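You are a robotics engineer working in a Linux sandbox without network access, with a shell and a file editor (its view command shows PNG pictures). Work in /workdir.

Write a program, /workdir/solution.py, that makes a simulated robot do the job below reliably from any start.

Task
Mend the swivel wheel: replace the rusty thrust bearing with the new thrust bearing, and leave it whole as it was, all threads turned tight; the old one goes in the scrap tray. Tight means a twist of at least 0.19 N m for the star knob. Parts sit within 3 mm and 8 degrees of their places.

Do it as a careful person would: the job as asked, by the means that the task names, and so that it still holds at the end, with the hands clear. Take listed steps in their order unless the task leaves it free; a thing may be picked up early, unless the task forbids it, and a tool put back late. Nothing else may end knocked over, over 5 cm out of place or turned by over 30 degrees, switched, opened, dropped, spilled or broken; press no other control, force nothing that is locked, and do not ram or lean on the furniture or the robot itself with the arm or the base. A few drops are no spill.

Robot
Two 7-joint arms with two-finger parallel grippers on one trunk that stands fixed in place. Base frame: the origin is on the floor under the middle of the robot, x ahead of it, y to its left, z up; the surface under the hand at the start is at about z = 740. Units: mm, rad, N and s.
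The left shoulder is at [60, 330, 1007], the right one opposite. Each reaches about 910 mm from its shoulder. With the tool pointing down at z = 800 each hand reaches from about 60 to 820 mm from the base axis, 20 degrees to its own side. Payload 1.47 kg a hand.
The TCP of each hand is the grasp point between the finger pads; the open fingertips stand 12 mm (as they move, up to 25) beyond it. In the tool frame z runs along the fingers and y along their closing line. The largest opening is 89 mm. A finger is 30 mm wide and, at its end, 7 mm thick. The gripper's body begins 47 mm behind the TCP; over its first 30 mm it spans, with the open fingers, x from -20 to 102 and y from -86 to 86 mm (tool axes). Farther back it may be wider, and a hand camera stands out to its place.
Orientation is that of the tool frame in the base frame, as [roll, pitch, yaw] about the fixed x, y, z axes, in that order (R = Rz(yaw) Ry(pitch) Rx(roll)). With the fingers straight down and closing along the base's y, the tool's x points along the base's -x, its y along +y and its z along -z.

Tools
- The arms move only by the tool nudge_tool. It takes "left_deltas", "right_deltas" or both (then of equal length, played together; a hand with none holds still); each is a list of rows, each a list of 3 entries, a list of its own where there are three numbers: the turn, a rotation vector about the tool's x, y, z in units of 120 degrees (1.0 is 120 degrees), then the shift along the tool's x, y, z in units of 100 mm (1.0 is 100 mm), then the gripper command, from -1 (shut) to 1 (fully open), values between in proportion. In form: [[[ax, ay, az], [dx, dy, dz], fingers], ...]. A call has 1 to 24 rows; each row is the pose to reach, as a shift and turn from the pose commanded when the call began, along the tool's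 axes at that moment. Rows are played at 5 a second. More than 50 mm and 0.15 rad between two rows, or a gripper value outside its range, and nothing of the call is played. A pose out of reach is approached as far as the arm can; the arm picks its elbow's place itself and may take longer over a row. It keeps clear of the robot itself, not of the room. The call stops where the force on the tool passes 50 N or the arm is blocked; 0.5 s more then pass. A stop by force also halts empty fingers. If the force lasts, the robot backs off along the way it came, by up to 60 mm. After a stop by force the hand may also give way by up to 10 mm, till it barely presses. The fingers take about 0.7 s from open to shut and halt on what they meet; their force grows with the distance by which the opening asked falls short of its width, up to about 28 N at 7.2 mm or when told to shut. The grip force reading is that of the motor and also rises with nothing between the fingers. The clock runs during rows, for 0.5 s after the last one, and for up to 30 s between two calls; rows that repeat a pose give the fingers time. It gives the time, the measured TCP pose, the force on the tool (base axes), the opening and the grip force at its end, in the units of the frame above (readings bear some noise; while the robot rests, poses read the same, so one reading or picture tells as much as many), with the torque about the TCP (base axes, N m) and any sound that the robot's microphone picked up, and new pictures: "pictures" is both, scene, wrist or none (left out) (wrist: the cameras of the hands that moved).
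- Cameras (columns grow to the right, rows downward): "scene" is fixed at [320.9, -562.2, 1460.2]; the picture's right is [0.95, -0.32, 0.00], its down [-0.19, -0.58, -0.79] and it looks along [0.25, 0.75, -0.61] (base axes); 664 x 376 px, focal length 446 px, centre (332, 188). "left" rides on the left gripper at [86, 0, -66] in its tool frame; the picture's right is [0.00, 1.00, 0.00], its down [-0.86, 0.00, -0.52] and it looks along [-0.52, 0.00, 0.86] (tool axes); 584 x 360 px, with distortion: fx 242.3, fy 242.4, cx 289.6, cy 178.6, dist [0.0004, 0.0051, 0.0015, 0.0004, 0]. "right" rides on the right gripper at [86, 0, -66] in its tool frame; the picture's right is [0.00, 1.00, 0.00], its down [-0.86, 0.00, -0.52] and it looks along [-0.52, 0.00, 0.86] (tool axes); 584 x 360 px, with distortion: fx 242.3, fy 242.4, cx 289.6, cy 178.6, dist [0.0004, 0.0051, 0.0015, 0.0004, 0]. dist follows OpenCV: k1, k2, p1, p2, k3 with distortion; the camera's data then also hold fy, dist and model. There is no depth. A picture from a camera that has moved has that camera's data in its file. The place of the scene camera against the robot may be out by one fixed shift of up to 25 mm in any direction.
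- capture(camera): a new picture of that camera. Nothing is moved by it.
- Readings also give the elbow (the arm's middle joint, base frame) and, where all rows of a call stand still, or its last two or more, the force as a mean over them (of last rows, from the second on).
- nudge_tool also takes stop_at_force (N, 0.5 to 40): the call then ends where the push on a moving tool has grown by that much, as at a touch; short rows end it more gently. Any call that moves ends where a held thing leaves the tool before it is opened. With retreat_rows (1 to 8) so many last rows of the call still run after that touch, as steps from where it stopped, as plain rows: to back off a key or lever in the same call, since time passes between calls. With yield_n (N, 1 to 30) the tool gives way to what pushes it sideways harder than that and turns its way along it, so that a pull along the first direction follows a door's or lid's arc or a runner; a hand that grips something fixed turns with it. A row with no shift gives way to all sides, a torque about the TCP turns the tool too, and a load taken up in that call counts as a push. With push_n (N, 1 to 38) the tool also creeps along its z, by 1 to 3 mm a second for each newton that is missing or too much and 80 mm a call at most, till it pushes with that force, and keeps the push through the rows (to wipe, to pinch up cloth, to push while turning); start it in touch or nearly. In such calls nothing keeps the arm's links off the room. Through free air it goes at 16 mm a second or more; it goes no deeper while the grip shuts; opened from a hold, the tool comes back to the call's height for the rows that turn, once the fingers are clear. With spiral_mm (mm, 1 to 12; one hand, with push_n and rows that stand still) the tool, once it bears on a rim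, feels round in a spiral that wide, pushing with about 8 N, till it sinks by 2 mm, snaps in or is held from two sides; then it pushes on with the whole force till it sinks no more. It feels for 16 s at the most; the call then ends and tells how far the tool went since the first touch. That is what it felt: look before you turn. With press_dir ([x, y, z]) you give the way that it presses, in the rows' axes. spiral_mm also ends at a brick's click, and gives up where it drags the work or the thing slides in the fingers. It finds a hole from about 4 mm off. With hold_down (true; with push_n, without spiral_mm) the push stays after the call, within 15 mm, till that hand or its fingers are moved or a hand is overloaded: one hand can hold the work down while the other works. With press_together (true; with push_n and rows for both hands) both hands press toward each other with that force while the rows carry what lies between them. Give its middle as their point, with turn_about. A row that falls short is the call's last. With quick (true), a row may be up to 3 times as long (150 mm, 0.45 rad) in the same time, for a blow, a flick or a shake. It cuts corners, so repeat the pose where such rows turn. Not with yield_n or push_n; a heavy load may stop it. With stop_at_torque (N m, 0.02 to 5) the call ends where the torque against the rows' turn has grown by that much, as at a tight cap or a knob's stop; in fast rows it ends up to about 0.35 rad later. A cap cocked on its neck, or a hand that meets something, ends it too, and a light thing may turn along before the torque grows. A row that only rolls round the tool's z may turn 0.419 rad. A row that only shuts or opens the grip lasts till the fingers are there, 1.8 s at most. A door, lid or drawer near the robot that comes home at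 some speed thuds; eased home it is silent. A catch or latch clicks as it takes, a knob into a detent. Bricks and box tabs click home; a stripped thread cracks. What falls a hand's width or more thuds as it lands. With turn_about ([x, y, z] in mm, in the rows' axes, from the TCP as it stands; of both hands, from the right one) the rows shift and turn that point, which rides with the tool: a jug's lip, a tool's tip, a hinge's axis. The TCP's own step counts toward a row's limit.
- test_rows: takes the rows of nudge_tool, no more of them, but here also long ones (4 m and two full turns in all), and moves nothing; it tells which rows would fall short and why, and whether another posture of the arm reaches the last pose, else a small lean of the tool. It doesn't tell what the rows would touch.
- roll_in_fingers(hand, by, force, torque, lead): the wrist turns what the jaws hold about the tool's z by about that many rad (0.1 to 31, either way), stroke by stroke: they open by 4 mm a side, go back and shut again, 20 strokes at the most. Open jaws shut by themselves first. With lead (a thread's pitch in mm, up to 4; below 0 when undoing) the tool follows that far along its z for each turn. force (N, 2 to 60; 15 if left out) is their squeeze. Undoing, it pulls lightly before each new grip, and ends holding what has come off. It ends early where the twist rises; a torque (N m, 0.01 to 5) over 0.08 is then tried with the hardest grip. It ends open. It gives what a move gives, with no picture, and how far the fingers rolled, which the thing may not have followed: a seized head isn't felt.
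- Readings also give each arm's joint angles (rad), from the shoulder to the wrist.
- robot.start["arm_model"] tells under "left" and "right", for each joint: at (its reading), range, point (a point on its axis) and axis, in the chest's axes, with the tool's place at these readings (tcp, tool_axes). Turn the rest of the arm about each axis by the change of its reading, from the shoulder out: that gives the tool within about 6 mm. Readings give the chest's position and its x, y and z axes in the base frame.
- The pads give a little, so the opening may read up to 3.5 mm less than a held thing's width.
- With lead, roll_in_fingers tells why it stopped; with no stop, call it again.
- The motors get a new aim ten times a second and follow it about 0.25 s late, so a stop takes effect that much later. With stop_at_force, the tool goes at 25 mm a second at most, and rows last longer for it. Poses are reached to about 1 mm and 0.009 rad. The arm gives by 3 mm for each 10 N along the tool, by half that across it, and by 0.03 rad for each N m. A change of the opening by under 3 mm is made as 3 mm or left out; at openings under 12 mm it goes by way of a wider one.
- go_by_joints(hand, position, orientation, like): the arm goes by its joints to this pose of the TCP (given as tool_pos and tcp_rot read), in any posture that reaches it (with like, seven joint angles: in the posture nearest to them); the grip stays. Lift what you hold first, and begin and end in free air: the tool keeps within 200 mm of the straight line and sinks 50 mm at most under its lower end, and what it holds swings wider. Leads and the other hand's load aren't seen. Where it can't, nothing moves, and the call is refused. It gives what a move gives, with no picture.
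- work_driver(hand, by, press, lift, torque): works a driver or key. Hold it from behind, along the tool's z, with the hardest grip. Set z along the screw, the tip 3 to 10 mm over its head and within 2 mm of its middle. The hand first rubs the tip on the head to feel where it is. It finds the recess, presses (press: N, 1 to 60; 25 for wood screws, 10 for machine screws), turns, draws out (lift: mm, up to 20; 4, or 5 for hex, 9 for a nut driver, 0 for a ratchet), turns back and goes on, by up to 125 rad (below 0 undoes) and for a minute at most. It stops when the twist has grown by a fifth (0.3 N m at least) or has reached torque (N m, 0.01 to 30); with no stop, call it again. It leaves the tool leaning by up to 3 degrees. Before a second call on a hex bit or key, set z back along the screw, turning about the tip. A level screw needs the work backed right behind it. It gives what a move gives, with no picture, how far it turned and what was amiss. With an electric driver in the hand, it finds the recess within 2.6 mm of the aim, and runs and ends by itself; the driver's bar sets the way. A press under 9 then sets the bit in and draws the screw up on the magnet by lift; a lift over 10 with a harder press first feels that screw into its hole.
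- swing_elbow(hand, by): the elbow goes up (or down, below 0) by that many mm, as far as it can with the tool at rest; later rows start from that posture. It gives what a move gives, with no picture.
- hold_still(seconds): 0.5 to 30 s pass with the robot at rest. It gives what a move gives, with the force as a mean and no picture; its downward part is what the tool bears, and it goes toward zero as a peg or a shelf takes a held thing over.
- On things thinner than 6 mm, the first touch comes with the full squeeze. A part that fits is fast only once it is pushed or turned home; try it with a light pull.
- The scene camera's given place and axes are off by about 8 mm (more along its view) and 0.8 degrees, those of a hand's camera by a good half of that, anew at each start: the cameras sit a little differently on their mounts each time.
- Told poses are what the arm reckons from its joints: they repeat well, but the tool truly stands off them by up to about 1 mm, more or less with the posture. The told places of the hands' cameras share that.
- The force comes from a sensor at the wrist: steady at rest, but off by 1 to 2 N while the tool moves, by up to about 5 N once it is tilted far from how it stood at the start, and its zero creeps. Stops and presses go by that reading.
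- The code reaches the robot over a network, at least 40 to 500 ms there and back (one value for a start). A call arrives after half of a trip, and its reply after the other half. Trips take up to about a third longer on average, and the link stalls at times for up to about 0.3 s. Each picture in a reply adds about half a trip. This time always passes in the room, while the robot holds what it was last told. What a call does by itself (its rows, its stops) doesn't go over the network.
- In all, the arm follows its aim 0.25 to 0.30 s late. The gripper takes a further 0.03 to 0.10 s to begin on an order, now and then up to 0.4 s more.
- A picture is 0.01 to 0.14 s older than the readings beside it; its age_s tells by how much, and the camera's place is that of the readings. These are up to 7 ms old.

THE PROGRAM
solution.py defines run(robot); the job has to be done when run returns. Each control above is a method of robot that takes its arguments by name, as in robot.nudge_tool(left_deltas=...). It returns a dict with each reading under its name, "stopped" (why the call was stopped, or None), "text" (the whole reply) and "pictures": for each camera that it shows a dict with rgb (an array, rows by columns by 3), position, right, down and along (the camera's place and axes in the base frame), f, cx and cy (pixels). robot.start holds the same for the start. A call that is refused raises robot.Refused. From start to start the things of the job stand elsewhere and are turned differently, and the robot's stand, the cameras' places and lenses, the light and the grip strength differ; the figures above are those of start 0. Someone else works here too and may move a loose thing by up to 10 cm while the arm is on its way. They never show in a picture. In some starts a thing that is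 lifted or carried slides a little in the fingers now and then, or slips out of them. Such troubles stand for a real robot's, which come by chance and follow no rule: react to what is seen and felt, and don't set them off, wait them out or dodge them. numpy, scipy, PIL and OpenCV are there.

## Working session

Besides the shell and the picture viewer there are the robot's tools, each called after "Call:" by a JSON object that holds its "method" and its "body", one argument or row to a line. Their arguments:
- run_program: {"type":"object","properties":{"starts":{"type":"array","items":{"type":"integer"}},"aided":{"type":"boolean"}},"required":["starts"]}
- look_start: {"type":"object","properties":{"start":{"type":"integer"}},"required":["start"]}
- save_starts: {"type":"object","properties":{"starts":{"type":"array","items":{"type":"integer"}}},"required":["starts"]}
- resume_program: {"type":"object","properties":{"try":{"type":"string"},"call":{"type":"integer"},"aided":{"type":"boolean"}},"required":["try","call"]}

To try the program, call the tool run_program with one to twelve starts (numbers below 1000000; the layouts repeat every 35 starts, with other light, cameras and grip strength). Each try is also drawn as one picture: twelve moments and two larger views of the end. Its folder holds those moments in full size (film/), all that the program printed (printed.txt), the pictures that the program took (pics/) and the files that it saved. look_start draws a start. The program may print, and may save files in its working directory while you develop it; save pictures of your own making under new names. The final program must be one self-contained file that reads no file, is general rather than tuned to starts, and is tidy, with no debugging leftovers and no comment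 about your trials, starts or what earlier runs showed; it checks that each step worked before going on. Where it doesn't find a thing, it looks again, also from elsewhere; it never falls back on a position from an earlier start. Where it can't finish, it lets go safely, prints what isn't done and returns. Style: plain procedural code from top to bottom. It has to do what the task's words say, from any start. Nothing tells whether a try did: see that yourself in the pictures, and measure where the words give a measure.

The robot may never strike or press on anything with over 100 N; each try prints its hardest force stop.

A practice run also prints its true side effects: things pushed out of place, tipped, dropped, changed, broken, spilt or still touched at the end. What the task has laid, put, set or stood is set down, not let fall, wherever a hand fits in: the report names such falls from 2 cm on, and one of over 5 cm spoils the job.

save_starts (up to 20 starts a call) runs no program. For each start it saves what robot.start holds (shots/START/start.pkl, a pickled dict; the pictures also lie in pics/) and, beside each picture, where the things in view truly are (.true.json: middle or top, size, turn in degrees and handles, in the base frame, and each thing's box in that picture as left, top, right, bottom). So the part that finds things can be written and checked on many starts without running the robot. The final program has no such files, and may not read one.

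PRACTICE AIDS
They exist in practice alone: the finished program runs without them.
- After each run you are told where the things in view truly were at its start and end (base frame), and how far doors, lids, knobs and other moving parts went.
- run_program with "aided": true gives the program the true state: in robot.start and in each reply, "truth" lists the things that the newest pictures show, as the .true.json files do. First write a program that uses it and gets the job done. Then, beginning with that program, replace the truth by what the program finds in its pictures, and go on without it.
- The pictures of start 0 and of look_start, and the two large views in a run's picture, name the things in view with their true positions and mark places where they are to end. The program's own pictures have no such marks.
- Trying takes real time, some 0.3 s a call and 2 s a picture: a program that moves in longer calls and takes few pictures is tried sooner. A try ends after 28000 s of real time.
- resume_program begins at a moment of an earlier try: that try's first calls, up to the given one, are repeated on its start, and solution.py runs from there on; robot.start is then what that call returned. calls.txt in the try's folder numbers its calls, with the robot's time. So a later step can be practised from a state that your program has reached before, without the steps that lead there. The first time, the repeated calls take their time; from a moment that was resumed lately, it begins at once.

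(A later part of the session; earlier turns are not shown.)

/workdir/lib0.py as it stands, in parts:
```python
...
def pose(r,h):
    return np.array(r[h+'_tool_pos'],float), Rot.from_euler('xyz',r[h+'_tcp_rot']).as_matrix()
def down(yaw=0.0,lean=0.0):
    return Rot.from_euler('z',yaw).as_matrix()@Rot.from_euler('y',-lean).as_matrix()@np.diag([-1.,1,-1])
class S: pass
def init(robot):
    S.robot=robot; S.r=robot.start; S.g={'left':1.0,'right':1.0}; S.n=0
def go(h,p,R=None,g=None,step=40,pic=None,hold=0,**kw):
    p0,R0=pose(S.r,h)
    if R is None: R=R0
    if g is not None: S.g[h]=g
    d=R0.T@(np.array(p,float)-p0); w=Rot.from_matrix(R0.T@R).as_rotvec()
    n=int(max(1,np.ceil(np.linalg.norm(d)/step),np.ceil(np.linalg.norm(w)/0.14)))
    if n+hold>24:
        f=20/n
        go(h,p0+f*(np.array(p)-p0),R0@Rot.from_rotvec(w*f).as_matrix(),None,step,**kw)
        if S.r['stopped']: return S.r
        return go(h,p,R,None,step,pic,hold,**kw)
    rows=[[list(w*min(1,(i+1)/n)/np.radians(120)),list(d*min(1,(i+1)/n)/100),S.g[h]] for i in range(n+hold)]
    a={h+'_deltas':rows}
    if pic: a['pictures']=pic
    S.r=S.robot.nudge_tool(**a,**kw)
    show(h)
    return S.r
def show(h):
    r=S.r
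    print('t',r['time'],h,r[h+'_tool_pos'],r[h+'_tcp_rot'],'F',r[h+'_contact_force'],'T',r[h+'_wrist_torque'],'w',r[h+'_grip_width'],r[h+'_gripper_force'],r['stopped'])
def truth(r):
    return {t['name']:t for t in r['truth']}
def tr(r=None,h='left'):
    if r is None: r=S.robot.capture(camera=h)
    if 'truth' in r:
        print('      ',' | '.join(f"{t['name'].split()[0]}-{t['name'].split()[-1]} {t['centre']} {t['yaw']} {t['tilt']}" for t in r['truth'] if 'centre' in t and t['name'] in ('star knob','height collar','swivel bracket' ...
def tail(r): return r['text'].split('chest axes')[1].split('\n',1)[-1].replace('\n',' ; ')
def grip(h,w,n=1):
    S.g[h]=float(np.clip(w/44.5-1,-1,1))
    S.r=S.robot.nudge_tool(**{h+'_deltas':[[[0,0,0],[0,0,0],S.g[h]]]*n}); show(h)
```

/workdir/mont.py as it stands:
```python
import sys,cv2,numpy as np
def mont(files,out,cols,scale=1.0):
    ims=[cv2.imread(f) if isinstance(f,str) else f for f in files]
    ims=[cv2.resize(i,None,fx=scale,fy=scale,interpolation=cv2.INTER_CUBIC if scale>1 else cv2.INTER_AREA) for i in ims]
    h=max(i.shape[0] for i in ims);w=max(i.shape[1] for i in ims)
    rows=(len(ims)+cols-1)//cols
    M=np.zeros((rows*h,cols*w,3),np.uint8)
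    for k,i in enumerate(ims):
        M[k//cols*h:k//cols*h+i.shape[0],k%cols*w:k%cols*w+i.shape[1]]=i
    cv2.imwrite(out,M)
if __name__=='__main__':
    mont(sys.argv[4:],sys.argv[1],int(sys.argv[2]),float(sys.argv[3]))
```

View /workdir/v/a.png

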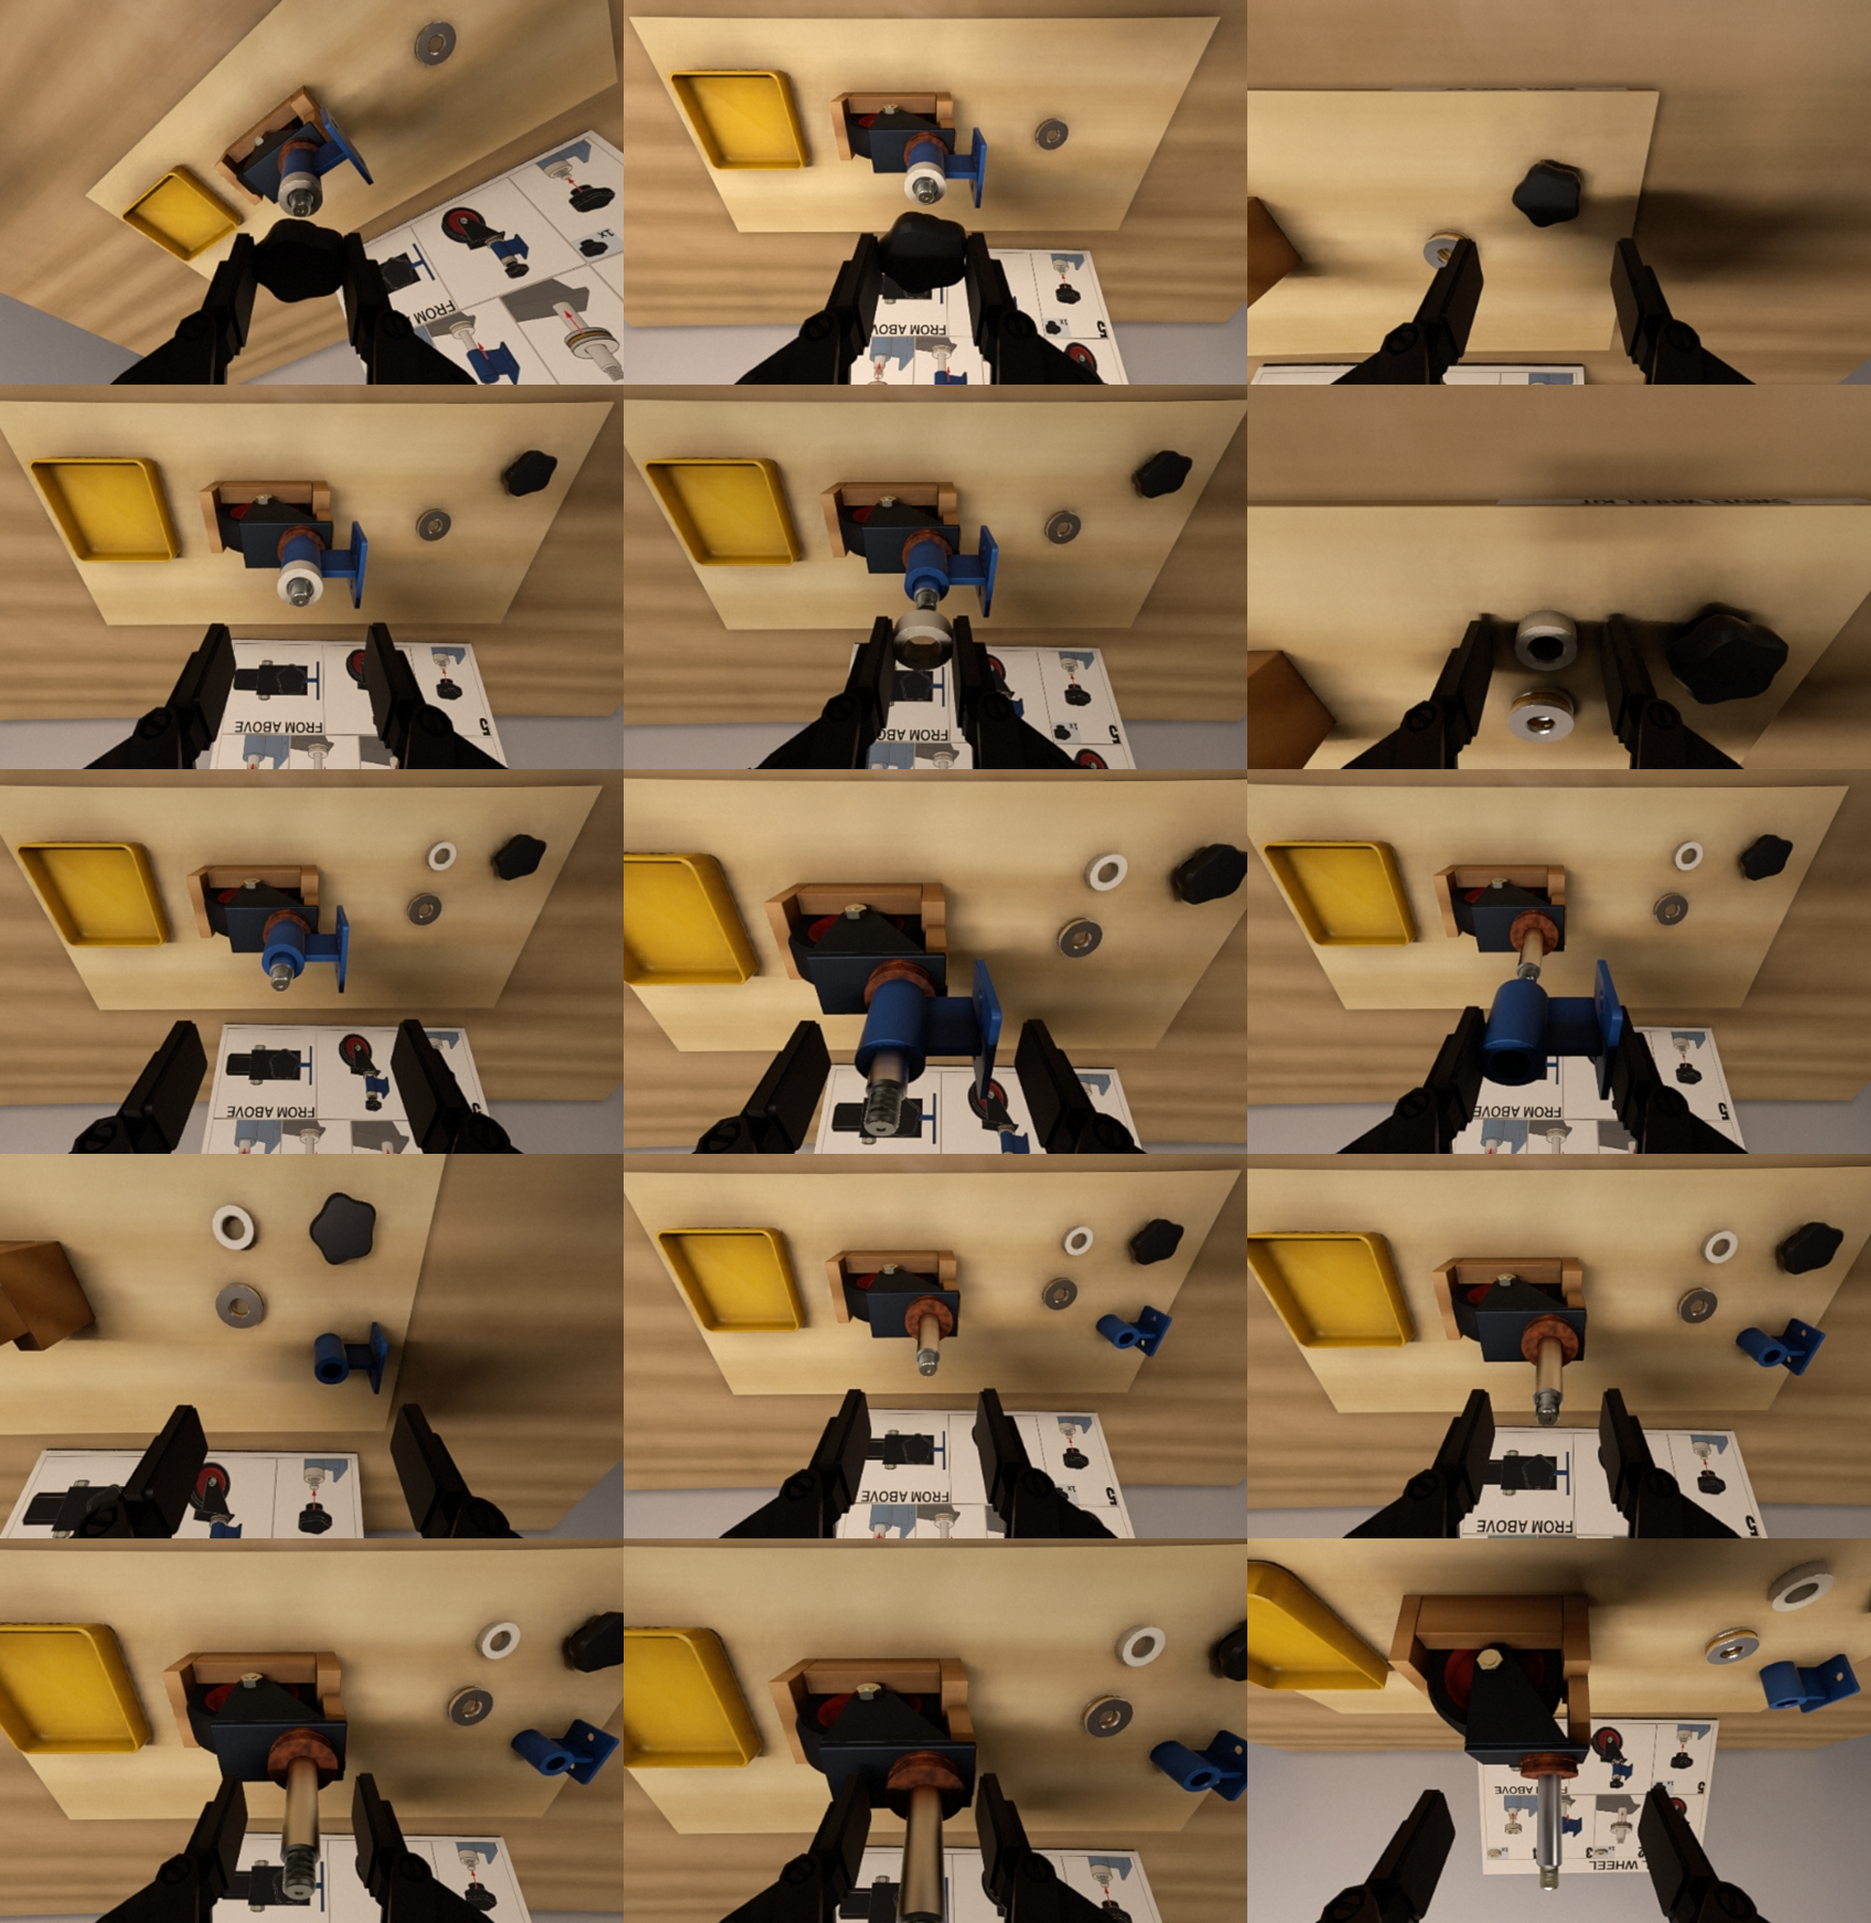

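```bash
cd /workdir
python3 - <<'E'
import pickle,numpy as np,cv2
from scipy.spatial.transform import Rotation as Rot
np.set_printoptions(precision=3,suppress=True,linewidth=200)
for i in range(0,35,3):
    s=pickle.load(open(f'shots/{i}/start.pkl','rb'))
    for h in ['left','right']:
        p=np.array(s[h+'_tool_pos']);R=Rot.from_euler('xyz',s[h+'_tcp_rot']).as_matrix();c=s['pictures'][h]
        print(i,h[0],(R.T@(c['position']-p)).round(1),R.T@c['along'],c['f'],c['fy'],c['cx'],c['cy'],c['dist'],c['rgb'].shape[:2],s[h+'_grip_width'])
i=cv2.imread('shots/0/pics/000_left.png')[215:360,40:540]
j=cv2.imread('shots/4/pics/000_left.png')[205:360,40:540]
k=cv2.imread('runs/005_start0/pics/087_left.png')
im=np.vstack([i,j]); im=(255*(im/255.)**0.5).astype(np.uint8)
cv2.imwrite('v/a.png',cv2.resize(im,None,fx=3,fy=3,interpolation=cv2.INTER_CUBIC))
E
```

```text
0 l [ 86.3  -0.8 -64.4] [-0.517  0.001  0.856] 242.3 242.4 289.6 178.6 [0.    0.005 0.002 0.    0.   ] (360, 584) 88.7
0 r [ 87.2   0.9 -66.3] [-0.517 -0.     0.856] 242.3 242.4 289.6 178.6 [0.    0.005 0.002 0.    0.   ] (360, 584) 88.7
3 l [ 85.6  -1.  -64.4] [-0.519  0.001  0.855] 242.3 242.4 289.6 178.6 [0.    0.005 0.002 0.    0.   ] (360, 584) 88.8
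3 r [ 87.2   1.1 -66.4] [-0.519 -0.001  0.855] 242.3 242.4 289.6 178.6 [0.    0.005 0.002 0.    0.   ] (360, 584) 88.8
6 l [ 86.4   0.6 -64.4] [-0.516  0.002  0.856] 242.3 242.4 289.6 178.6 [0.    0.005 0.002 0.    0.   ] (360, 584) 88.9
6 r [ 86.   -0.7 -66.7] [-0.516  0.001  0.856] 242.3 242.4 289.6 178.6 [0.    0.005 0.002 0.    0.   ] (360, 584) 88.9
9 l [ 85.7   0.1 -64.5] [-0.517 -0.001  0.856] 242.3 242.4 289.6 178.6 [0.    0.005 0.002 0.    0.   ] (360, 584) 88.8
9 r [ 87.4  -0.2 -66.4] [-0.518 -0.001  0.856] 242.3 242.4 289.6 178.6 [0.    0.005 0.002 0.    0.   ] (360, 584) 88.8
12 l [ 87.4  -0.2 -64.6] [-0.517  0.001  0.856] 242.3 242.4 289.6 178.6 [0.    0.005 0.002 0.    0.   ] (360, 584) 88.8
12 r [ 85.5   0.8 -66.4] [-0.517  0.     0.856] 242.3 242.4 289.6 178.6 [0.    0.005 0.002 0.    0.   ] (360, 584) 88.8
15 l [ 86.9  -0.9 -63.9] [-0.517 -0.001  0.856] 242.3 242.4 289.6 178.6 [0.    0.005 0.002 0.    0.   ] (360, 584) 88.8
15 r [ 86.1   1.  -66.3] [-0.517  0.001  0.856] 242.3 242.4 289.6 178.6 [0.    0.005 0.002 0.    0.   ] (360, 584) 88.8
18 l [ 85.7  -0.6 -64.4] [-0.517 -0.     0.856] 242.3 242.4 289.6 178.6 [0.    0.005 0.002 0.    0.   ] (360, 584) 88.8
18 r [ 87.4  -0.  -66.3] [-0.517 -0.     0.856] 242.3 242.4 289.6 178.6 [0.    0.005 0.002 0.    0.   ] (360, 584) 88.8
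21 l [ 86.8   1.  -64.3] [-0.518 -0.     0.855] 242.3 242.4 289.6 178.6 [0.    0.005 0.002 0.    0.   ] (360, 584) 88.8
21 r [ 84.6  -1.2 -63.7] [-0.519 -0.002  0.855] 242.3 242.4 289.6 178.6 [0.    0.005 0.002 0.    0.   ] (360, 584) 88.8
24 l [ 86.4  -1.1 -64.2] [-0.516  0.     0.857] 242.3 242.4 289.6 178.6 [0.    0.005 0.002 0.    0.   ] (360, 584) 88.8
24 r [ 86.9   1.2 -66.2] [-0.516  0.001  0.857] 242.3 242.4 289.6 178.6 [0.    0.005 0.002 0.    0.   ] (360, 584) 88.8
27 l [ 85.6   0.6 -64.1] [-0.518 -0.001  0.855] 242.3 242.4 289.6 178.6 [0.    0.005 0.002 0.    0.   ] (360, 584) 88.8
27 r [ 87.   -0.8 -66.5] [-0.518 -0.002  0.855] 242.3 242.4 289.6 178.6 [0.    0.005 0.002 0.    0.   ] (360, 584) 88.8
30 l [ 86.1  -0.6 -64.3] [-0.518 -0.     0.855] 242.3 242.4 289.6 178.6 [0.    0.005 0.002 0.    0.   ] (360, 584) 88.7
30 r [ 87.1   0.8 -66.6] [-0.518 -0.001  0.855] 242.3 242.4 289.6 178.6 [0.    0.005 0.002 0.    0.   ] (360, 584) 88.7
33 l [ 85.4   0.3 -64.5] [-0.517 -0.002  0.856] 242.3 242.4 289.6 178.6 [0.    0.005 0.002 0.    0.   ] (360, 584) 88.8
33 r [ 87.1  -1.  -66.6] [-0.518 -0.     0.856] 242.3 242.4 289.6 178.6 [0.    0.005 0.002 0.    0.   ] (360, 584) 88.8
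```

View /workdir/v/a.png

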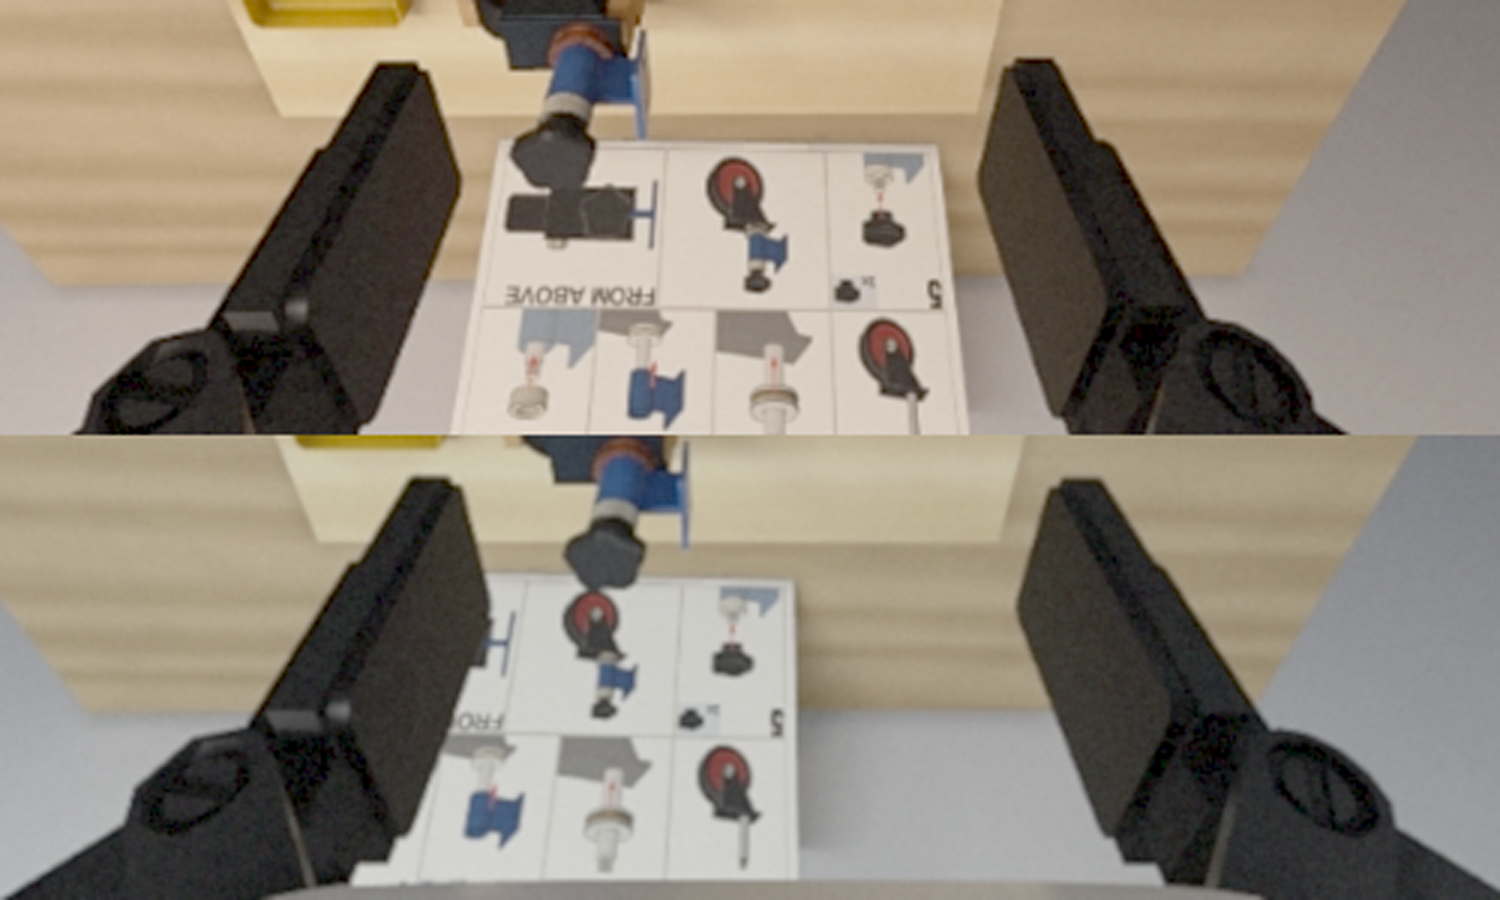

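```bash
cd /workdir; python3 - <<'E'
import pickle,numpy as np,cv2
from scipy.spatial.transform import Rotation as Rot
out=[]
for i,h in [(0,'right'),(6,'right'),(14,'right')]:
    s=pickle.load(open(f'shots/{i}/start.pkl','rb'))
    p=np.array(s[h+'_tool_pos']);R=Rot.from_euler('xyz',s[h+'_tcp_rot']).as_matrix();c=s['pictures']['scene']
    X,Z=np.meshgrid(np.arange(-120,170,0.5),np.arange(-280,40,0.5))
    P=p+X[...,None]*R[:,0]+Z[...,None]*R[:,2]-c['position']
    d=P@c['along'];u=c['cx']+c['f']*(P@c['right'])/d;v=c['cy']+c['f']*(P@c['down'])/d
    im=cv2.remap(c['rgb'][...,::-1].copy(),u.astype('f4'),v.astype('f4'),cv2.INTER_CUBIC)
    im=(255*(im/255.)**0.6).astype(np.uint8)
    for x in range(-100,170,50):
        cv2.line(im,((x+120)*2,0),((x+120)*2,640),(0,255,0),1);cv2.putText(im,str(x),((x+120)*2,630),0,0.5,(0,0,255))
    for z in range(-250,40,50):
        cv2.line(im,(0,(z+280)*2),(600,(z+280)*2),(0,255,0),1);cv2.putText(im,str(z),(0,(z+280)*2),0,0.5,(0,0,255))
    out.append(im)
cv2.imwrite('v/a.png',np.hstack(out))
E
tail -1 runs/005_start0/calls.txt
```

```text
102 321.3 s capture
```

View /workdir/v/a.png

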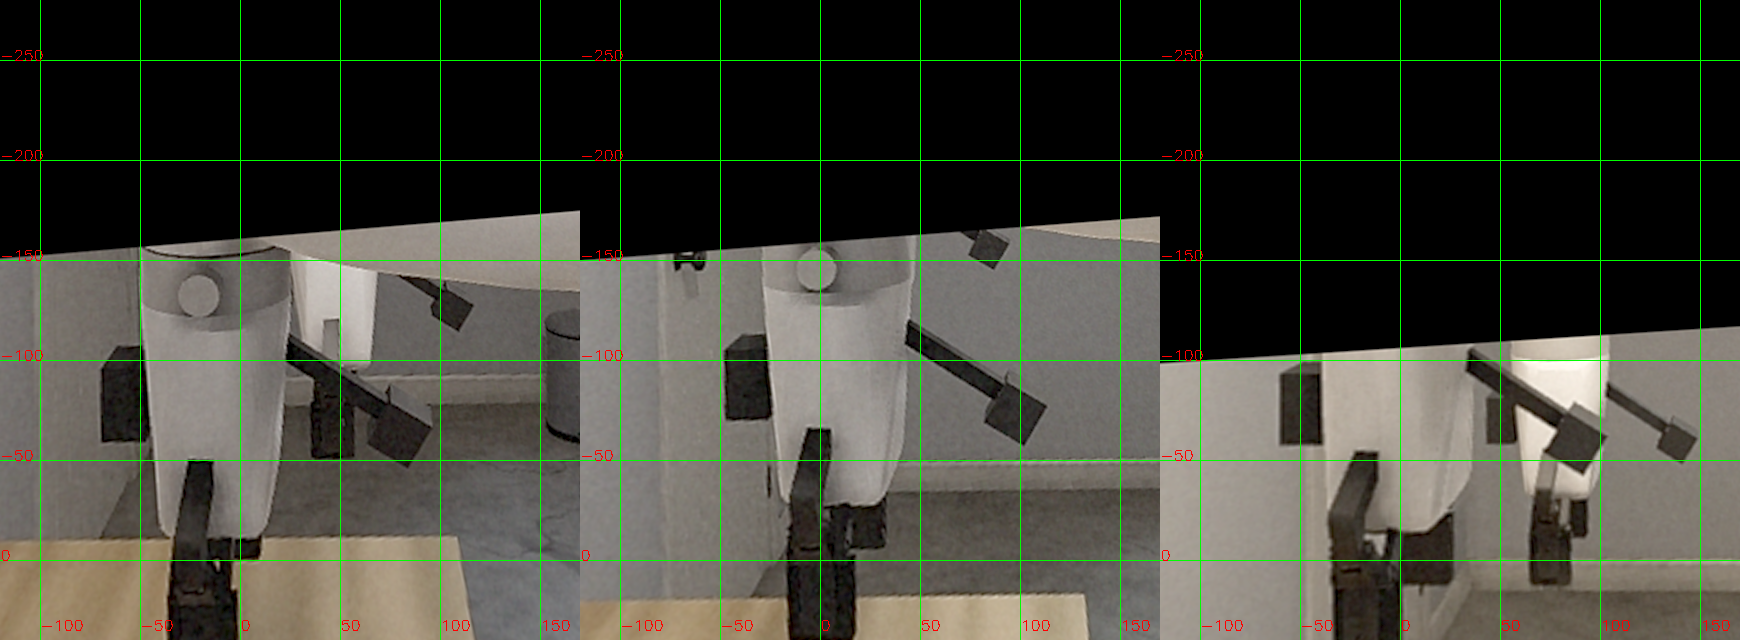

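```bash
cd /workdir
sed -i "s/    show(h)\n    return S.r/XX/" lib0.py
python3 - <<'E'
s=open('lib0.py').read()
s=s.replace("""    S.r=S.robot.nudge_tool(**a,**kw)
    show(h)""","""    S.r=S.robot.nudge_tool(**a,**kw)
    if kw or S.r['stopped']: show(h)""")
s=s.replace("r[h+'_gripper_force'],r['stopped'])","r[h+'_gripper_force'],(r['stopped'] or '')[:50])")
s=s.replace("print('t',r['time'],h,","print(r['time'],")
s=s.replace("def tr(r=None,h='left'):","def tr(r=None,h='left',names=('knob','collar','bracket','rusty','new','fork')):")
s=s.replace("t['name'] in ('star knob','height collar','swivel bracket','rusty thrust bearing','new thrust bearing','swivel wheel fork')","any(n in t['name'] for n in names)")
open('lib0.py','w').write(s)
E
cat > e4.py <<'E'
def run(robot):
    init(robot)
    h='left'
    go(h,[505,100,1000]); go(h,[575,100,1000],down(0,0.52),g=0.25)
    R=down(0,0.52)
    tip=np.array([575+9,100,866.5+7.5])
    p=tip-24*R[:,2]
    go(h,p+[-15,0,70]); go(h,p+[0,0,15],step=10,stop_at_force=5); go(h,p,step=3,stop_at_force=5); tr(names=['rusty','fork'])
    grip(h,0); tr(names=['rusty','fork'])
    go(h,p+[0,0,100],step=5,stop_at_force=10); tr(names=['rusty','fork'])
    go(h,p+[0,-225,100]); go(h,p+[0,-225,-95]); tr(names=['rusty'])
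    go(h,p+[0,-225,-115],step=2.5,stop_at_force=3); tr(names=['rusty'])
    grip(h,55); go(h,p+[0,-225,120]); tr(names=['rusty'])
    go(h,[594,264,1000],down(0.2),g=0.3); go(h,[594,264,800]); go(h,[594,264,778],step=5); grip(h,0); tr(names=['new'])
    go(h,[594,264,990]); go(h,[575,100,990],down()); tr(names=['new'])
    for dx,dy in [(0,0),(1.5,0),(0,-1.5),(-2.5,0),(0,2.5),(3.5,0),(0,-3.5),(5,0)]:
        go(h,[575+dx,100+dy,985]);go(h,[575+dx,100+dy,978]); print('off',dx,dy,S.r['left_tool_pos'])
        go(h,[575+dx,100+dy,930],step=4,stop_at_force=6); tr(names=['new','fork'])
        p,_=pose(S.r,h); go(h,[p[0],p[1],985],step=10)
    go(h,[575,100,978]); go(h,[575,100,899],step=4,stop_at_force=6); grip(h,55); tr(names=['new','fork'])
    go(h,[575,100,1000]); go(h,[640,359,1000],down(),g=1); go(h,[640,359,792]); grip(h,0); go(h,[640,359,1000]); go(h,[575,114.5,1000]); tr(names=['bracket'])
    for dx,dy in [(0,0),(1.5,0),(0,-1.5),(-2.5,0),(0,2.5),(3.5,0)]:
        go(h,[575+dx,114.5+dy,998]);go(h,[575+dx,114.5+dy,990]); print('off',dx,dy,S.r['left_tool_pos'])
        go(h,[575+dx,114.5+dy,935],step=4,stop_at_force=6); tr(names=['bracket','fork'])
        p,_=pose(S.r,h); go(h,[p[0],p[1],998],step=10)
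    go(h,[575,114.5,990]); go(h,[575,114.5,910],step=4,stop_at_force=6); grip(h,80); tr()
    go(h,[575,100,1000]); go(h,[530,269,1000],g=0.1); go(h,[530,269,779]); grip(h,0); go(h,[530,269,990]); go(h,[575,100,990]); tr(names=['collar'])
    go(h,[575,100,978]); go(h,[575,100,935],step=4,stop_at_force=6); grip(h,50); tr()
    go(h,[575,100,1000]); go(h,[531,349,1000],g=0.5); go(h,[531,349,788]); grip(h,0); go(h,[531,349,1000]); go(h,[575,100,1000]); tr(names=['knob'])
E
cat lib0.py e4.py > solution.py
```

```text
(no output)
```

Call:
{"method": "resume_program", "body": {
  "try": "runs/005_start0",
  "call": 102,
  "aided": true
}}

```text
start 0: the program ran to its end; ended at 527 s after 129 calls; force stops 0; side effects: ca fork tipped; ca collar on the floor; ca fork was pushed out of place; ca knob is still touched; picture: runs/006_start0/film.png
truly, at the start (base frame, mm): new thrust bearing middle [594.0, 264.0, 758.0], turned -144.0 degrees; swivel bracket middle [575.0, 115.0, 898.0], turned -90.0 degrees; height collar middle [575.0, 100.0, 925.0], turned -90.0 degrees; star knob middle [575.0, 100.0, 945.0], turned -90.0 degrees; rusty thrust bearing middle [575.0, 100.0, 871.0], turned -90.0 degrees; scrap top [575.0, -125.0, 756.0], turned -90.0 degrees; swivel wheel fork middle [575.0, 68.0, 848.0], turned -90.0 degrees
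truly, at the end (base frame, mm): new thrust bearing middle [575.0, 100.0, 856.0], turned -166.0 degrees; swivel bracket middle [642.0, 135.0, 771.0], turned -43.0 degrees; star knob middle [574.0, 99.0, 976.0], turned 0.0 degrees; rusty thrust bearing middle [575.0, 24.0, 873.0], turned -90.0 degrees; scrap top [576.0, -126.0, 756.0], turned -90.0 degrees; swivel wheel fork middle [575.0, 24.0, 834.0], turned -90.0 degrees; swivel wheel kit board middle [615.0, 98.0, 800.0], turned -90.0 degrees; scrap tray middle [576.0, -126.0, 766.0], turned -90.0 degrees; swivel wheel leaflet middle [907.0, 179.0, 873.0], turned -92.0 degrees
 0 0 [574.9, 115.3, 989.3]
446.4 [575.5, 113.8, 935.5] [3.141, -0.004, 3.138] F [0.1, 0.1, -2.3] T [-0.03, 0.02, 0.0] w 58.8 27.4 
       swivel-bracket [575, 114, 913] -90 0 | swivel-fork [575, 25, 835] -90 54
off 1.5 0 [577.2, 115.4, 990.3]
454.3 [576.0, 114.1, 934.8] [3.141, -0.004, 3.138] F [0.1, -0.1, -2.5] T [0.01, 0.01, 0.0] w 58.8 28.5 
       swivel-bracket [575, 114, 913] -90 0 | swivel-fork [575, 25, 835] -90 54
off 0 -1.5 [574.4, 113.4, 989.4]
462.3 [575.3, 112.9, 935.5] [3.141, -0.005, 3.138] F [0.0, 0.0, -2.3] T [-0.01, 0.01, 0.01] w 58.8 27.9 
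       swivel-bracket [575, 113, 913] -90 0 | swivel-fork [575, 25, 835] -90 54
off -2.5 0 [572.4, 113.8, 990.2]
470.3 [572.4, 114.2, 934.8] [3.141, -0.004, 3.138] F [-0.1, 0.2, -2.4] T [-0.04, -0.02, 0.01] w 58.8 27.8 
       swivel-bracket [572, 114, 913] -90 0 | swivel-fork [575, 25, 835] -90 54
off 0 2.5 [574.6, 117.5, 990.3]
478.2 [574.8, 116.4, 935.2] [3.141, -0.004, 3.14] F [0.1, 0.1, -2.3] T [-0.01, 0.02, 0.0] w 58.8 27.7 
       swivel-bracket [574, 116, 913] -90 0 | swivel-fork [575, 25, 835] -90 54
off 3.5 0 [579.2, 114.7, 989.9]
486.2 [578.3, 115.2, 935.0] [-3.142, -0.005, 3.14] F [0.0, 0.1, -2.2] T [-0.02, 0.0, 0.01] w 58.8 28.1 
       swivel-bracket [578, 115, 913] -90 0 | swivel-fork [575, 25, 835] -90 54
494.7 [575.2, 113.7, 917.4] [-3.14, -0.002, 3.138] F [0.0, 0.1, -1.7] T [-0.04, 0.01, 0.0] w 58.8 28.2 stopped in row 21 (left hand): the force on the to
495.8 [575.2, 113.7, 917.6] [-3.14, -0.002, 3.138] F [0.2, 0.2, 0.5] T [-0.03, 0.02, 0.0] w 79.6 0.0 
       new-bearing [575, 100, 856] -166 48 | swivel-bracket [642, 135, 771] -43 90 | height-collar [531, 267, 758] -90 0 | star-knob [531, 348, 765] -1 0 | rusty-bearing [575, 24, 874] -90 55 | swivel-fork [575, 25, 834] -90 55
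504.2 [529.5, 270.7, 778.7] [-3.14, -0.002, 3.138] F [-0.2, 0.2, 0.7] T [0.0, -0.02, 0.0] w 29.9 28.0 
       height-collar [576, 100, 969] -90 0
512.5 [575.8, 100.6, 934.5] [-3.142, -0.003, 3.138] F [0.3, 0.1, 0.3] T [-0.02, 0.05, 0.01] w 29.9 28.1 
513.7 [575.5, 100.5, 934.8] [-3.142, -0.005, 3.138] F [0.0, 0.0, 0.5] T [-0.01, 0.0, 0.0] w 50.0 0.1 
       new-bearing [575, 100, 856] -166 48 | swivel-bracket [642, 135, 771] -43 90 | height-collar [400, 24, 755] 38 88 | star-knob [531, 348, 765] -1 0 | rusty-bearing [575, 24, 874] -90 55 | swivel-fork [575, 24, 834] -90 55
522.6 [531.6, 350.2, 788.9] [-3.141, -0.003, 3.138] F [0.1, 0.2, 0.4] T [-0.03, 0.01, 0.0] w 43.5 27.9 
       star-knob [573, 99, 977] 0 1
```

```bash
cd /workdir; d=$(ls -d runs/* | tail -1); echo $d; cut -c1-200 $d/printed.txt | sed -E 's/\[-?3\.1[0-9]*, -?0\.0[0-9]*, -?3\.1[0-9]*\] //; s/stopped in row ([0-9]+).*/STOP/' | head -75; ls $d/pics/*.png | xargs -n1 basename | tr '\n' ' '; tail -1 $d/calls.txt
```

```text
runs/006_start0
331.2 [572.2, 100.0, 909.5] [-3.14, 0.52, -3.136] F [-0.3, 0.4, -0.2] T [-0.03, -0.03, -0.04] w 55.6 0.0 
333.0 [572.4, 99.7, 895.0] [3.142, 0.52, -3.138] F [-0.3, 0.3, -0.1] T [-0.01, -0.02, -0.03] w 55.6 0.1 
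       rusty-bearing [575, 101, 871] -90 0 | swivel-fork [575, 68, 848] -90 0
335.0 [572.5, 100.1, 895.3] [3.142, 0.522, -3.138] F [-0.1, 0.8, -0.1] T [-0.03, 0.01, -0.04] w 40.0 27.4 
       rusty-bearing [575, 100, 871] -90 0 | swivel-fork [575, 68, 848] -90 0
337.3 [571.9, 100.3, 928.2] [-3.14, 0.52, -3.136] F [0.0, 0.4, -0.3] T [-0.01, 0.1, -0.05] w 16.0 28.1 STOP
       rusty-bearing [575, 100, 871] -90 0 | swivel-fork [575, 68, 848] -90 0
339.8 [572.0, -96.1, 986.5] [3.142, 0.522, -3.138] F [0.0, 0.5, -0.4] T [-0.05, -0.02, -0.05] w 0.0 22.8 STOP
       rusty-bearing [575, 25, 874] -90 54
344.4 [571.9, -124.4, 784.2] [3.141, 0.522, -3.138] F [-0.5, 0.2, 0.6] T [0.0, -0.03, -0.03] w 0.0 22.0 STOP
       rusty-bearing [575, 25, 874] -90 54
346.1 [571.7, -124.7, 784.5] [-3.14, 0.522, -3.138] F [-0.2, 0.4, -0.2] T [-0.03, -0.03, -0.04] w 54.7 0.0 
       rusty-bearing [575, 24, 874] -90 54
356.7 [594.6, 264.9, 778.0] [3.14, 0.004, -2.941] F [-0.2, 0.6, 0.1] T [-0.03, -0.05, 0.01] w 39.6 27.2 
       new-bearing [594, 264, 758] -144 0
       new-bearing [574, 100, 969] -156 0
off 0 0 [574.6, 99.5, 978.4]
366.4 [574.9, 100.2, 930.0] F [0.0, -0.1, -0.3] T [0.01, 0.01, 0.0] w 39.6 27.5 
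       new-bearing [574, 100, 910] -156 0 | swivel-fork [575, 25, 835] -90 54
off 1.5 0 [576.3, 99.9, 978.4]
373.9 [576.8, 100.1, 929.6] F [0.0, 0.2, -0.4] T [-0.03, -0.01, 0.0] w 39.6 27.9 
       new-bearing [576, 100, 909] -156 0 | swivel-fork [575, 25, 835] -90 54
off 0 -1.5 [575.1, 98.4, 977.6]
381.6 [574.9, 99.1, 929.9] F [-0.3, 0.1, -0.7] T [-0.01, -0.04, 0.01] w 39.6 27.5 
       new-bearing [574, 99, 910] -156 0 | swivel-fork [575, 25, 835] -90 54
off -2.5 0 [572.2, 98.8, 977.9]
389.0 [572.6, 100.2, 929.8] F [-0.1, 0.2, -0.4] T [-0.03, -0.01, 0.01] w 39.6 27.4 
       new-bearing [572, 100, 910] -156 0 | swivel-fork [575, 25, 835] -90 54
off 0 2.5 [574.6, 103.0, 978.0]
396.8 [574.8, 102.0, 929.4] F [-0.2, 0.0, -0.4] T [0.0, -0.02, 0.01] w 39.6 27.8 
       new-bearing [574, 102, 910] -156 0 | swivel-fork [575, 25, 835] -90 54
off 3.5 0 [578.9, 100.1, 979.3]
404.3 [578.0, 100.2, 929.1] F [-0.2, 0.1, -0.4] T [-0.03, -0.02, 0.0] w 39.6 27.9 
       new-bearing [577, 100, 909] -156 0 | swivel-fork [575, 25, 835] -90 54
off 0 -3.5 [574.5, 96.0, 977.1]
411.7 [575.0, 97.2, 930.3] F [0.0, 0.1, -0.5] T [-0.02, -0.01, 0.0] w 39.6 27.9 
       new-bearing [574, 97, 911] -156 0 | swivel-fork [575, 25, 835] -90 54
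off 5 0 [580.1, 99.8, 978.3]
419.3 [579.7, 99.5, 929.6] F [-0.3, 0.1, -0.3] T [-0.02, -0.03, 0.0] w 39.6 27.9 
       new-bearing [579, 100, 909] -156 0 | swivel-fork [575, 25, 835] -90 54
427.3 [575.1, 99.8, 898.4] F [0.1, 0.0, -0.4] T [0.0, 0.01, 0.0] w 39.6 28.0 
428.7 [575.2, 99.8, 898.4] F [-0.1, 0.1, 0.1] T [-0.01, -0.01, 0.0] w 54.7 0.1 
       new-bearing [574, 101, 856] -165 48 | swivel-fork [575, 25, 835] -90 54
436.5 [640.7, 358.8, 791.6] F [-1.3, -0.9, 0.7] T [-0.03, -0.02, 0.01] w 59.2 28.1 
       swivel-bracket [574, 114, 981] -90 0
off 0 0 [574.9, 115.3, 989.3]
446.4 [575.5, 113.8, 935.5] F [0.1, 0.1, -2.3] T [-0.03, 0.02, 0.0] w 58.8 27.4 
       swivel-bracket [575, 114, 913] -90 0 | swivel-fork [575, 25, 835] -90 54
off 1.5 0 [577.2, 115.4, 990.3]
454.3 [576.0, 114.1, 934.8] F [0.1, -0.1, -2.5] T [0.01, 0.01, 0.0] w 58.8 28.5 
       swivel-bracket [575, 114, 913] -90 0 | swivel-fork [575, 25, 835] -90 54
off 0 -1.5 [574.4, 113.4, 989.4]
462.3 [575.3, 112.9, 935.5] F [0.0, 0.0, -2.3] T [-0.01, 0.01, 0.01] w 58.8 27.9 
       swivel-bracket [575, 113, 913] -90 0 | swivel-fork [575, 25, 835] -90 54
off -2.5 0 [572.4, 113.8, 990.2]
470.3 [572.4, 114.2, 934.8] F [-0.1, 0.2, -2.4] T [-0.04, -0.02, 0.01] w 58.8 27.8 
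       swivel-bracket [572, 114, 913] -90 0 | swivel-fork [575, 25, 835] -90 54
off 0 2.5 [574.6, 117.5, 990.3]
478.2 [574.8, 116.4, 935.2] F [0.1, 0.1, -2.3] T [-0.01, 0.02, 0.0] w 58.8 27.7 
       swivel-bracket [574, 116, 913] -90 0 | swivel-fork [575, 25, 835] -90 54
off 3.5 0 [579.2, 114.7, 989.9]
486.2 [578.3, 115.2, 935.0] F [0.0, 0.1, -2.2] T [-0.02, 0.0, 0.01] w 58.8 28.1 
       swivel-bracket [578, 115, 913] -90 0 | swivel-fork [575, 25, 835] -90 54
494.7 [575.2, 113.7, 917.4] F [0.0, 0.1, -1.7] T [-0.04, 0.01, 0.0] w 58.8 28.2 STOP
495.8 [575.2, 113.7, 917.6] F [0.2, 0.2, 0.5] T [-0.03, 0.02, 0.0] w 79.6 0.0 
       new-bearing [575, 100, 856] -166 48 | swivel-bracket [642, 135, 771] -43 90 | height-collar [531, 267, 758] -90 0 | star-knob [531, 348, 765] -1 0 | rusty-bearing [575, 24, 874] -90 55 | swivel
504.2 [529.5, 270.7, 778.7] F [-0.2, 0.2, 0.7] T [0.0, -0.02, 0.0] w 29.9 28.0 
       height-collar [576, 100, 969] -90 0
512.5 [575.8, 100.6, 934.5] F [0.3, 0.1, 0.3] T [-0.02, 0.05, 0.01] w 29.9 28.1 
513.7 [575.5, 100.5, 934.8] F [0.0, 0.0, 0.5] T [-0.01, 0.0, 0.0] w 50.0 0.1 
       new-bearing [575, 100, 856] -166 48 | swivel-bracket [642, 135, 771] -43 90 | height-collar [400, 24, 755] 38 88 | star-knob [531, 348, 765] -1 0 | rusty-bearing [575, 24, 874] -90 55 | swivel-
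522.6 [531.6, 350.2, 788.9] F [0.1, 0.2, 0.4] T [-0.03, 0.01, 0.0] w 43.5 27.9 
       star-knob [573, 99, 977] 0 1
120_left.png 127_left.png 129_left.png 131_left.png 134_left.png 137_left.png 140_left.png 145_left.png 149_left.png 153_left.png 158_left.png 164_left.png 169_left.png 174_left.png 180_left.png 185_left.png 190_left.png 196_left.png 203_left.png 207_left.png 213_left.png 218_left.png 223_left.png 229_left.png 234_left.png 239_left.png 247_left.png 251_left.png 259_left.png 231 527.0 s capture
```

```bash
cd /workdir
python3 mont.py v/a.png 3 1.1 runs/006_start0/pics/{127,129,131}_left.png; grep -m1 -n "^337.3" runs/006_start0/printed.txt; sed -n 100,116p runs/006_start0/calls.txt
```

```text
6:337.3 [571.9, 100.3, 928.2] [-3.14, 0.52, -3.136] F [0.0, 0.4, -0.3] T [-0.01, 0.1, -0.05] w 16.0 28.1 stopped in row 7 (left hand): the held thing left 
100 322.3 s nudge_tool
101 324.2 s nudge_tool
102 324.4 s capture
103 325.9 s nudge_tool
104 327.2 s nudge_tool
105 328.2 s nudge_tool
106 331.2 s nudge_tool
107 333.0 s nudge_tool
108 333.2 s capture
109 335.0 s nudge_tool
110 335.2 s capture
111 337.3 s nudge_tool
112 337.6 s capture
113 339.8 s nudge_tool
114 341.5 s nudge_tool
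115 341.7 s capture
116 344.4 s nudge_tool
```

View /workdir/v/a.png

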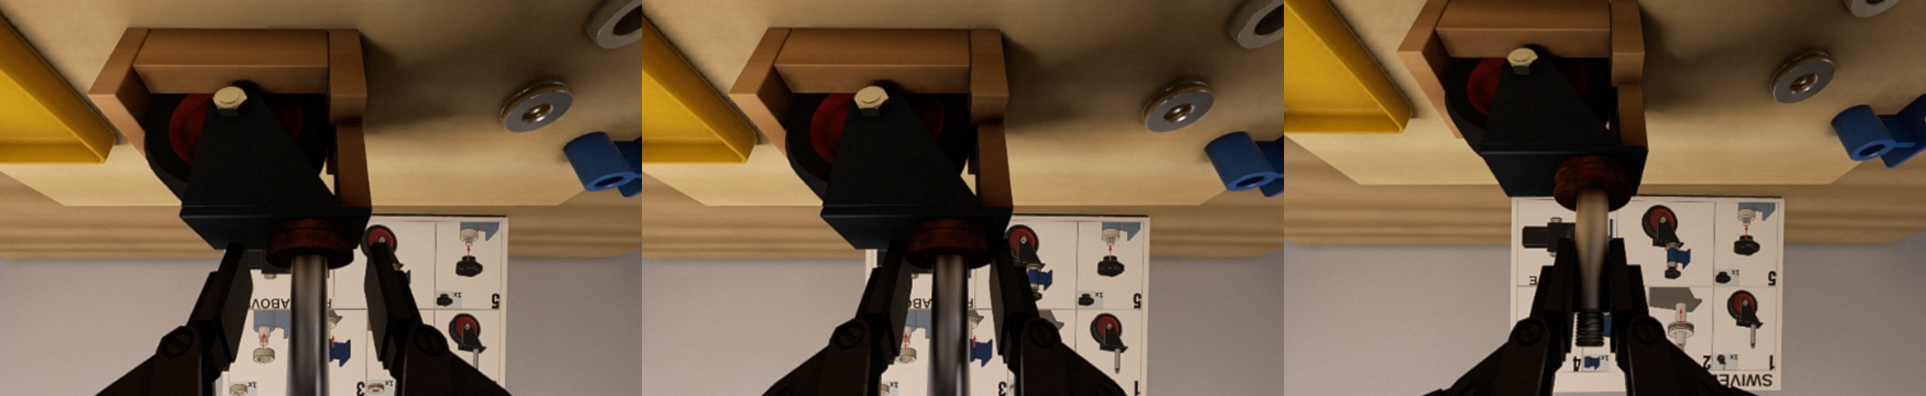

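```bash
cd /workdir; cat > e5.py <<'E'
def W(): return S.r['left_grip_width']
def run(robot):
    init(robot)
    h='left'
    R=down(0,0.52)
    grip(h,56)
    for k,a in enumerate([9,9,4,9]):
        tip=np.array([575+a,100,866.5+7.5])
        p=tip-24*R[:,2]
        go(h,p+[0,0,12],R,step=10); go(h,p,step=3)
        grip(h,0)
        go(h,p+[0,0,55],step=5,stop_at_force=10); tr(names=['rusty'])
        if k==3 and W()>35: break
        if W()>35: go(h,p+[0,0,2],step=5,stop_at_force=6)
        grip(h,56)
    if W()<35: return
    go(h,p+[0,0,100],step=5)
    if W()<35: return
    go(h,p+[0,-225,100]); go(h,p+[0,-225,-95]); tr(names=['rusty'])
    go(h,p+[0,-225,-115],step=2.5,stop_at_force=3); tr(names=['rusty'])
    grip(h,55); go(h,p+[0,-225,120]); tr(names=['rusty'])
    go(h,[594,264,1000],down(0.2),g=0.3); go(h,[594,264,800]); go(h,[594,264,778],step=5); grip(h,0); tr(names=['new'])
    go(h,[594,264,990]); go(h,[575.5,100,990],down()); tr(names=['new'])
    for dx,dy in [(0,0),(1.5,0),(0,-1.5),(-2.5,0),(0,2.5),(3.5,0),(0,-3.5)]:
        if W()<35: return
        go(h,[575.5+dx,100+dy,985]);go(h,[575.5+dx,100+dy,978]); print('off',dx,dy,S.r['left_tool_pos'])
        go(h,[575.5+dx,100+dy,930],step=4,stop_at_force=6); tr(names=['new','fork'])
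        p,_=pose(S.r,h); go(h,[p[0],p[1],985],step=10)
    if W()<35: return
    go(h,[575.5,100,978]); go(h,[575.5,100,899],step=4,stop_at_force=6); grip(h,55); tr(names=['new','fork'])
    go(h,[575,100,1000]); go(h,[640,359,1000],down(),g=1); go(h,[640,359,792]); grip(h,0); go(h,[640,359,1000]); go(h,[575,114.5,1000]); tr(names=['bracket'])
    for dx,dy in [(0,0),(1.5,0),(0,-1.5),(-2.5,0),(0,2.5),(3.5,0)]:
        if W()<55: return
        go(h,[575+dx,114.5+dy,998]);go(h,[575+dx,114.5+dy,990]); print('off',dx,dy,S.r['left_tool_pos'])
        go(h,[575+dx,114.5+dy,935],step=4,stop_at_force=6); tr(names=['bracket','fork'])
        p,_=pose(S.r,h); go(h,[p[0],p[1],998],step=10)
    go(h,[575,114.5,990]); go(h,[575,114.5,910],step=4,stop_at_force=6); grip(h,80); tr(names=['bracket','fork'])
    go(h,[575,114.5,1000]); go(h,[530,269,1000],g=0.1); go(h,[530,269,779]); grip(h,0); go(h,[530,269,990]); go(h,[575,100,990]); tr(names=['collar'])
    go(h,[575,100,978]); go(h,[575,100,935],step=4,stop_at_force=6); grip(h,50); tr(names=['collar'])
    go(h,[575,100,1000]); go(h,[531,349,1000],g=0.5); go(h,[531,349,788]); grip(h,0); go(h,[531,349,1000]); go(h,[575,100,1000]); tr(names=['knob'])
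E
cat lib0.py e5.py > solution.py
cat > last.sh <<'E'
d=$(ls -d runs/* | tail -1); echo $d; cut -c1-200 $d/printed.txt | sed -E 's/\[-?3\.1[0-9]*, -?0\.0[0-9]*, -?3\.1[0-9]*\] //; s/stopped in row [0-9]+ \([a-z]+ hand\): (.{0,16}).*/STOP \1/; s/swivel-//g; s/ T \[[^]]*\]/'"${2:-&}"'/' | head -${1:-80};  tail -1 $d/calls.txt
E
```

```text
(no output)
```

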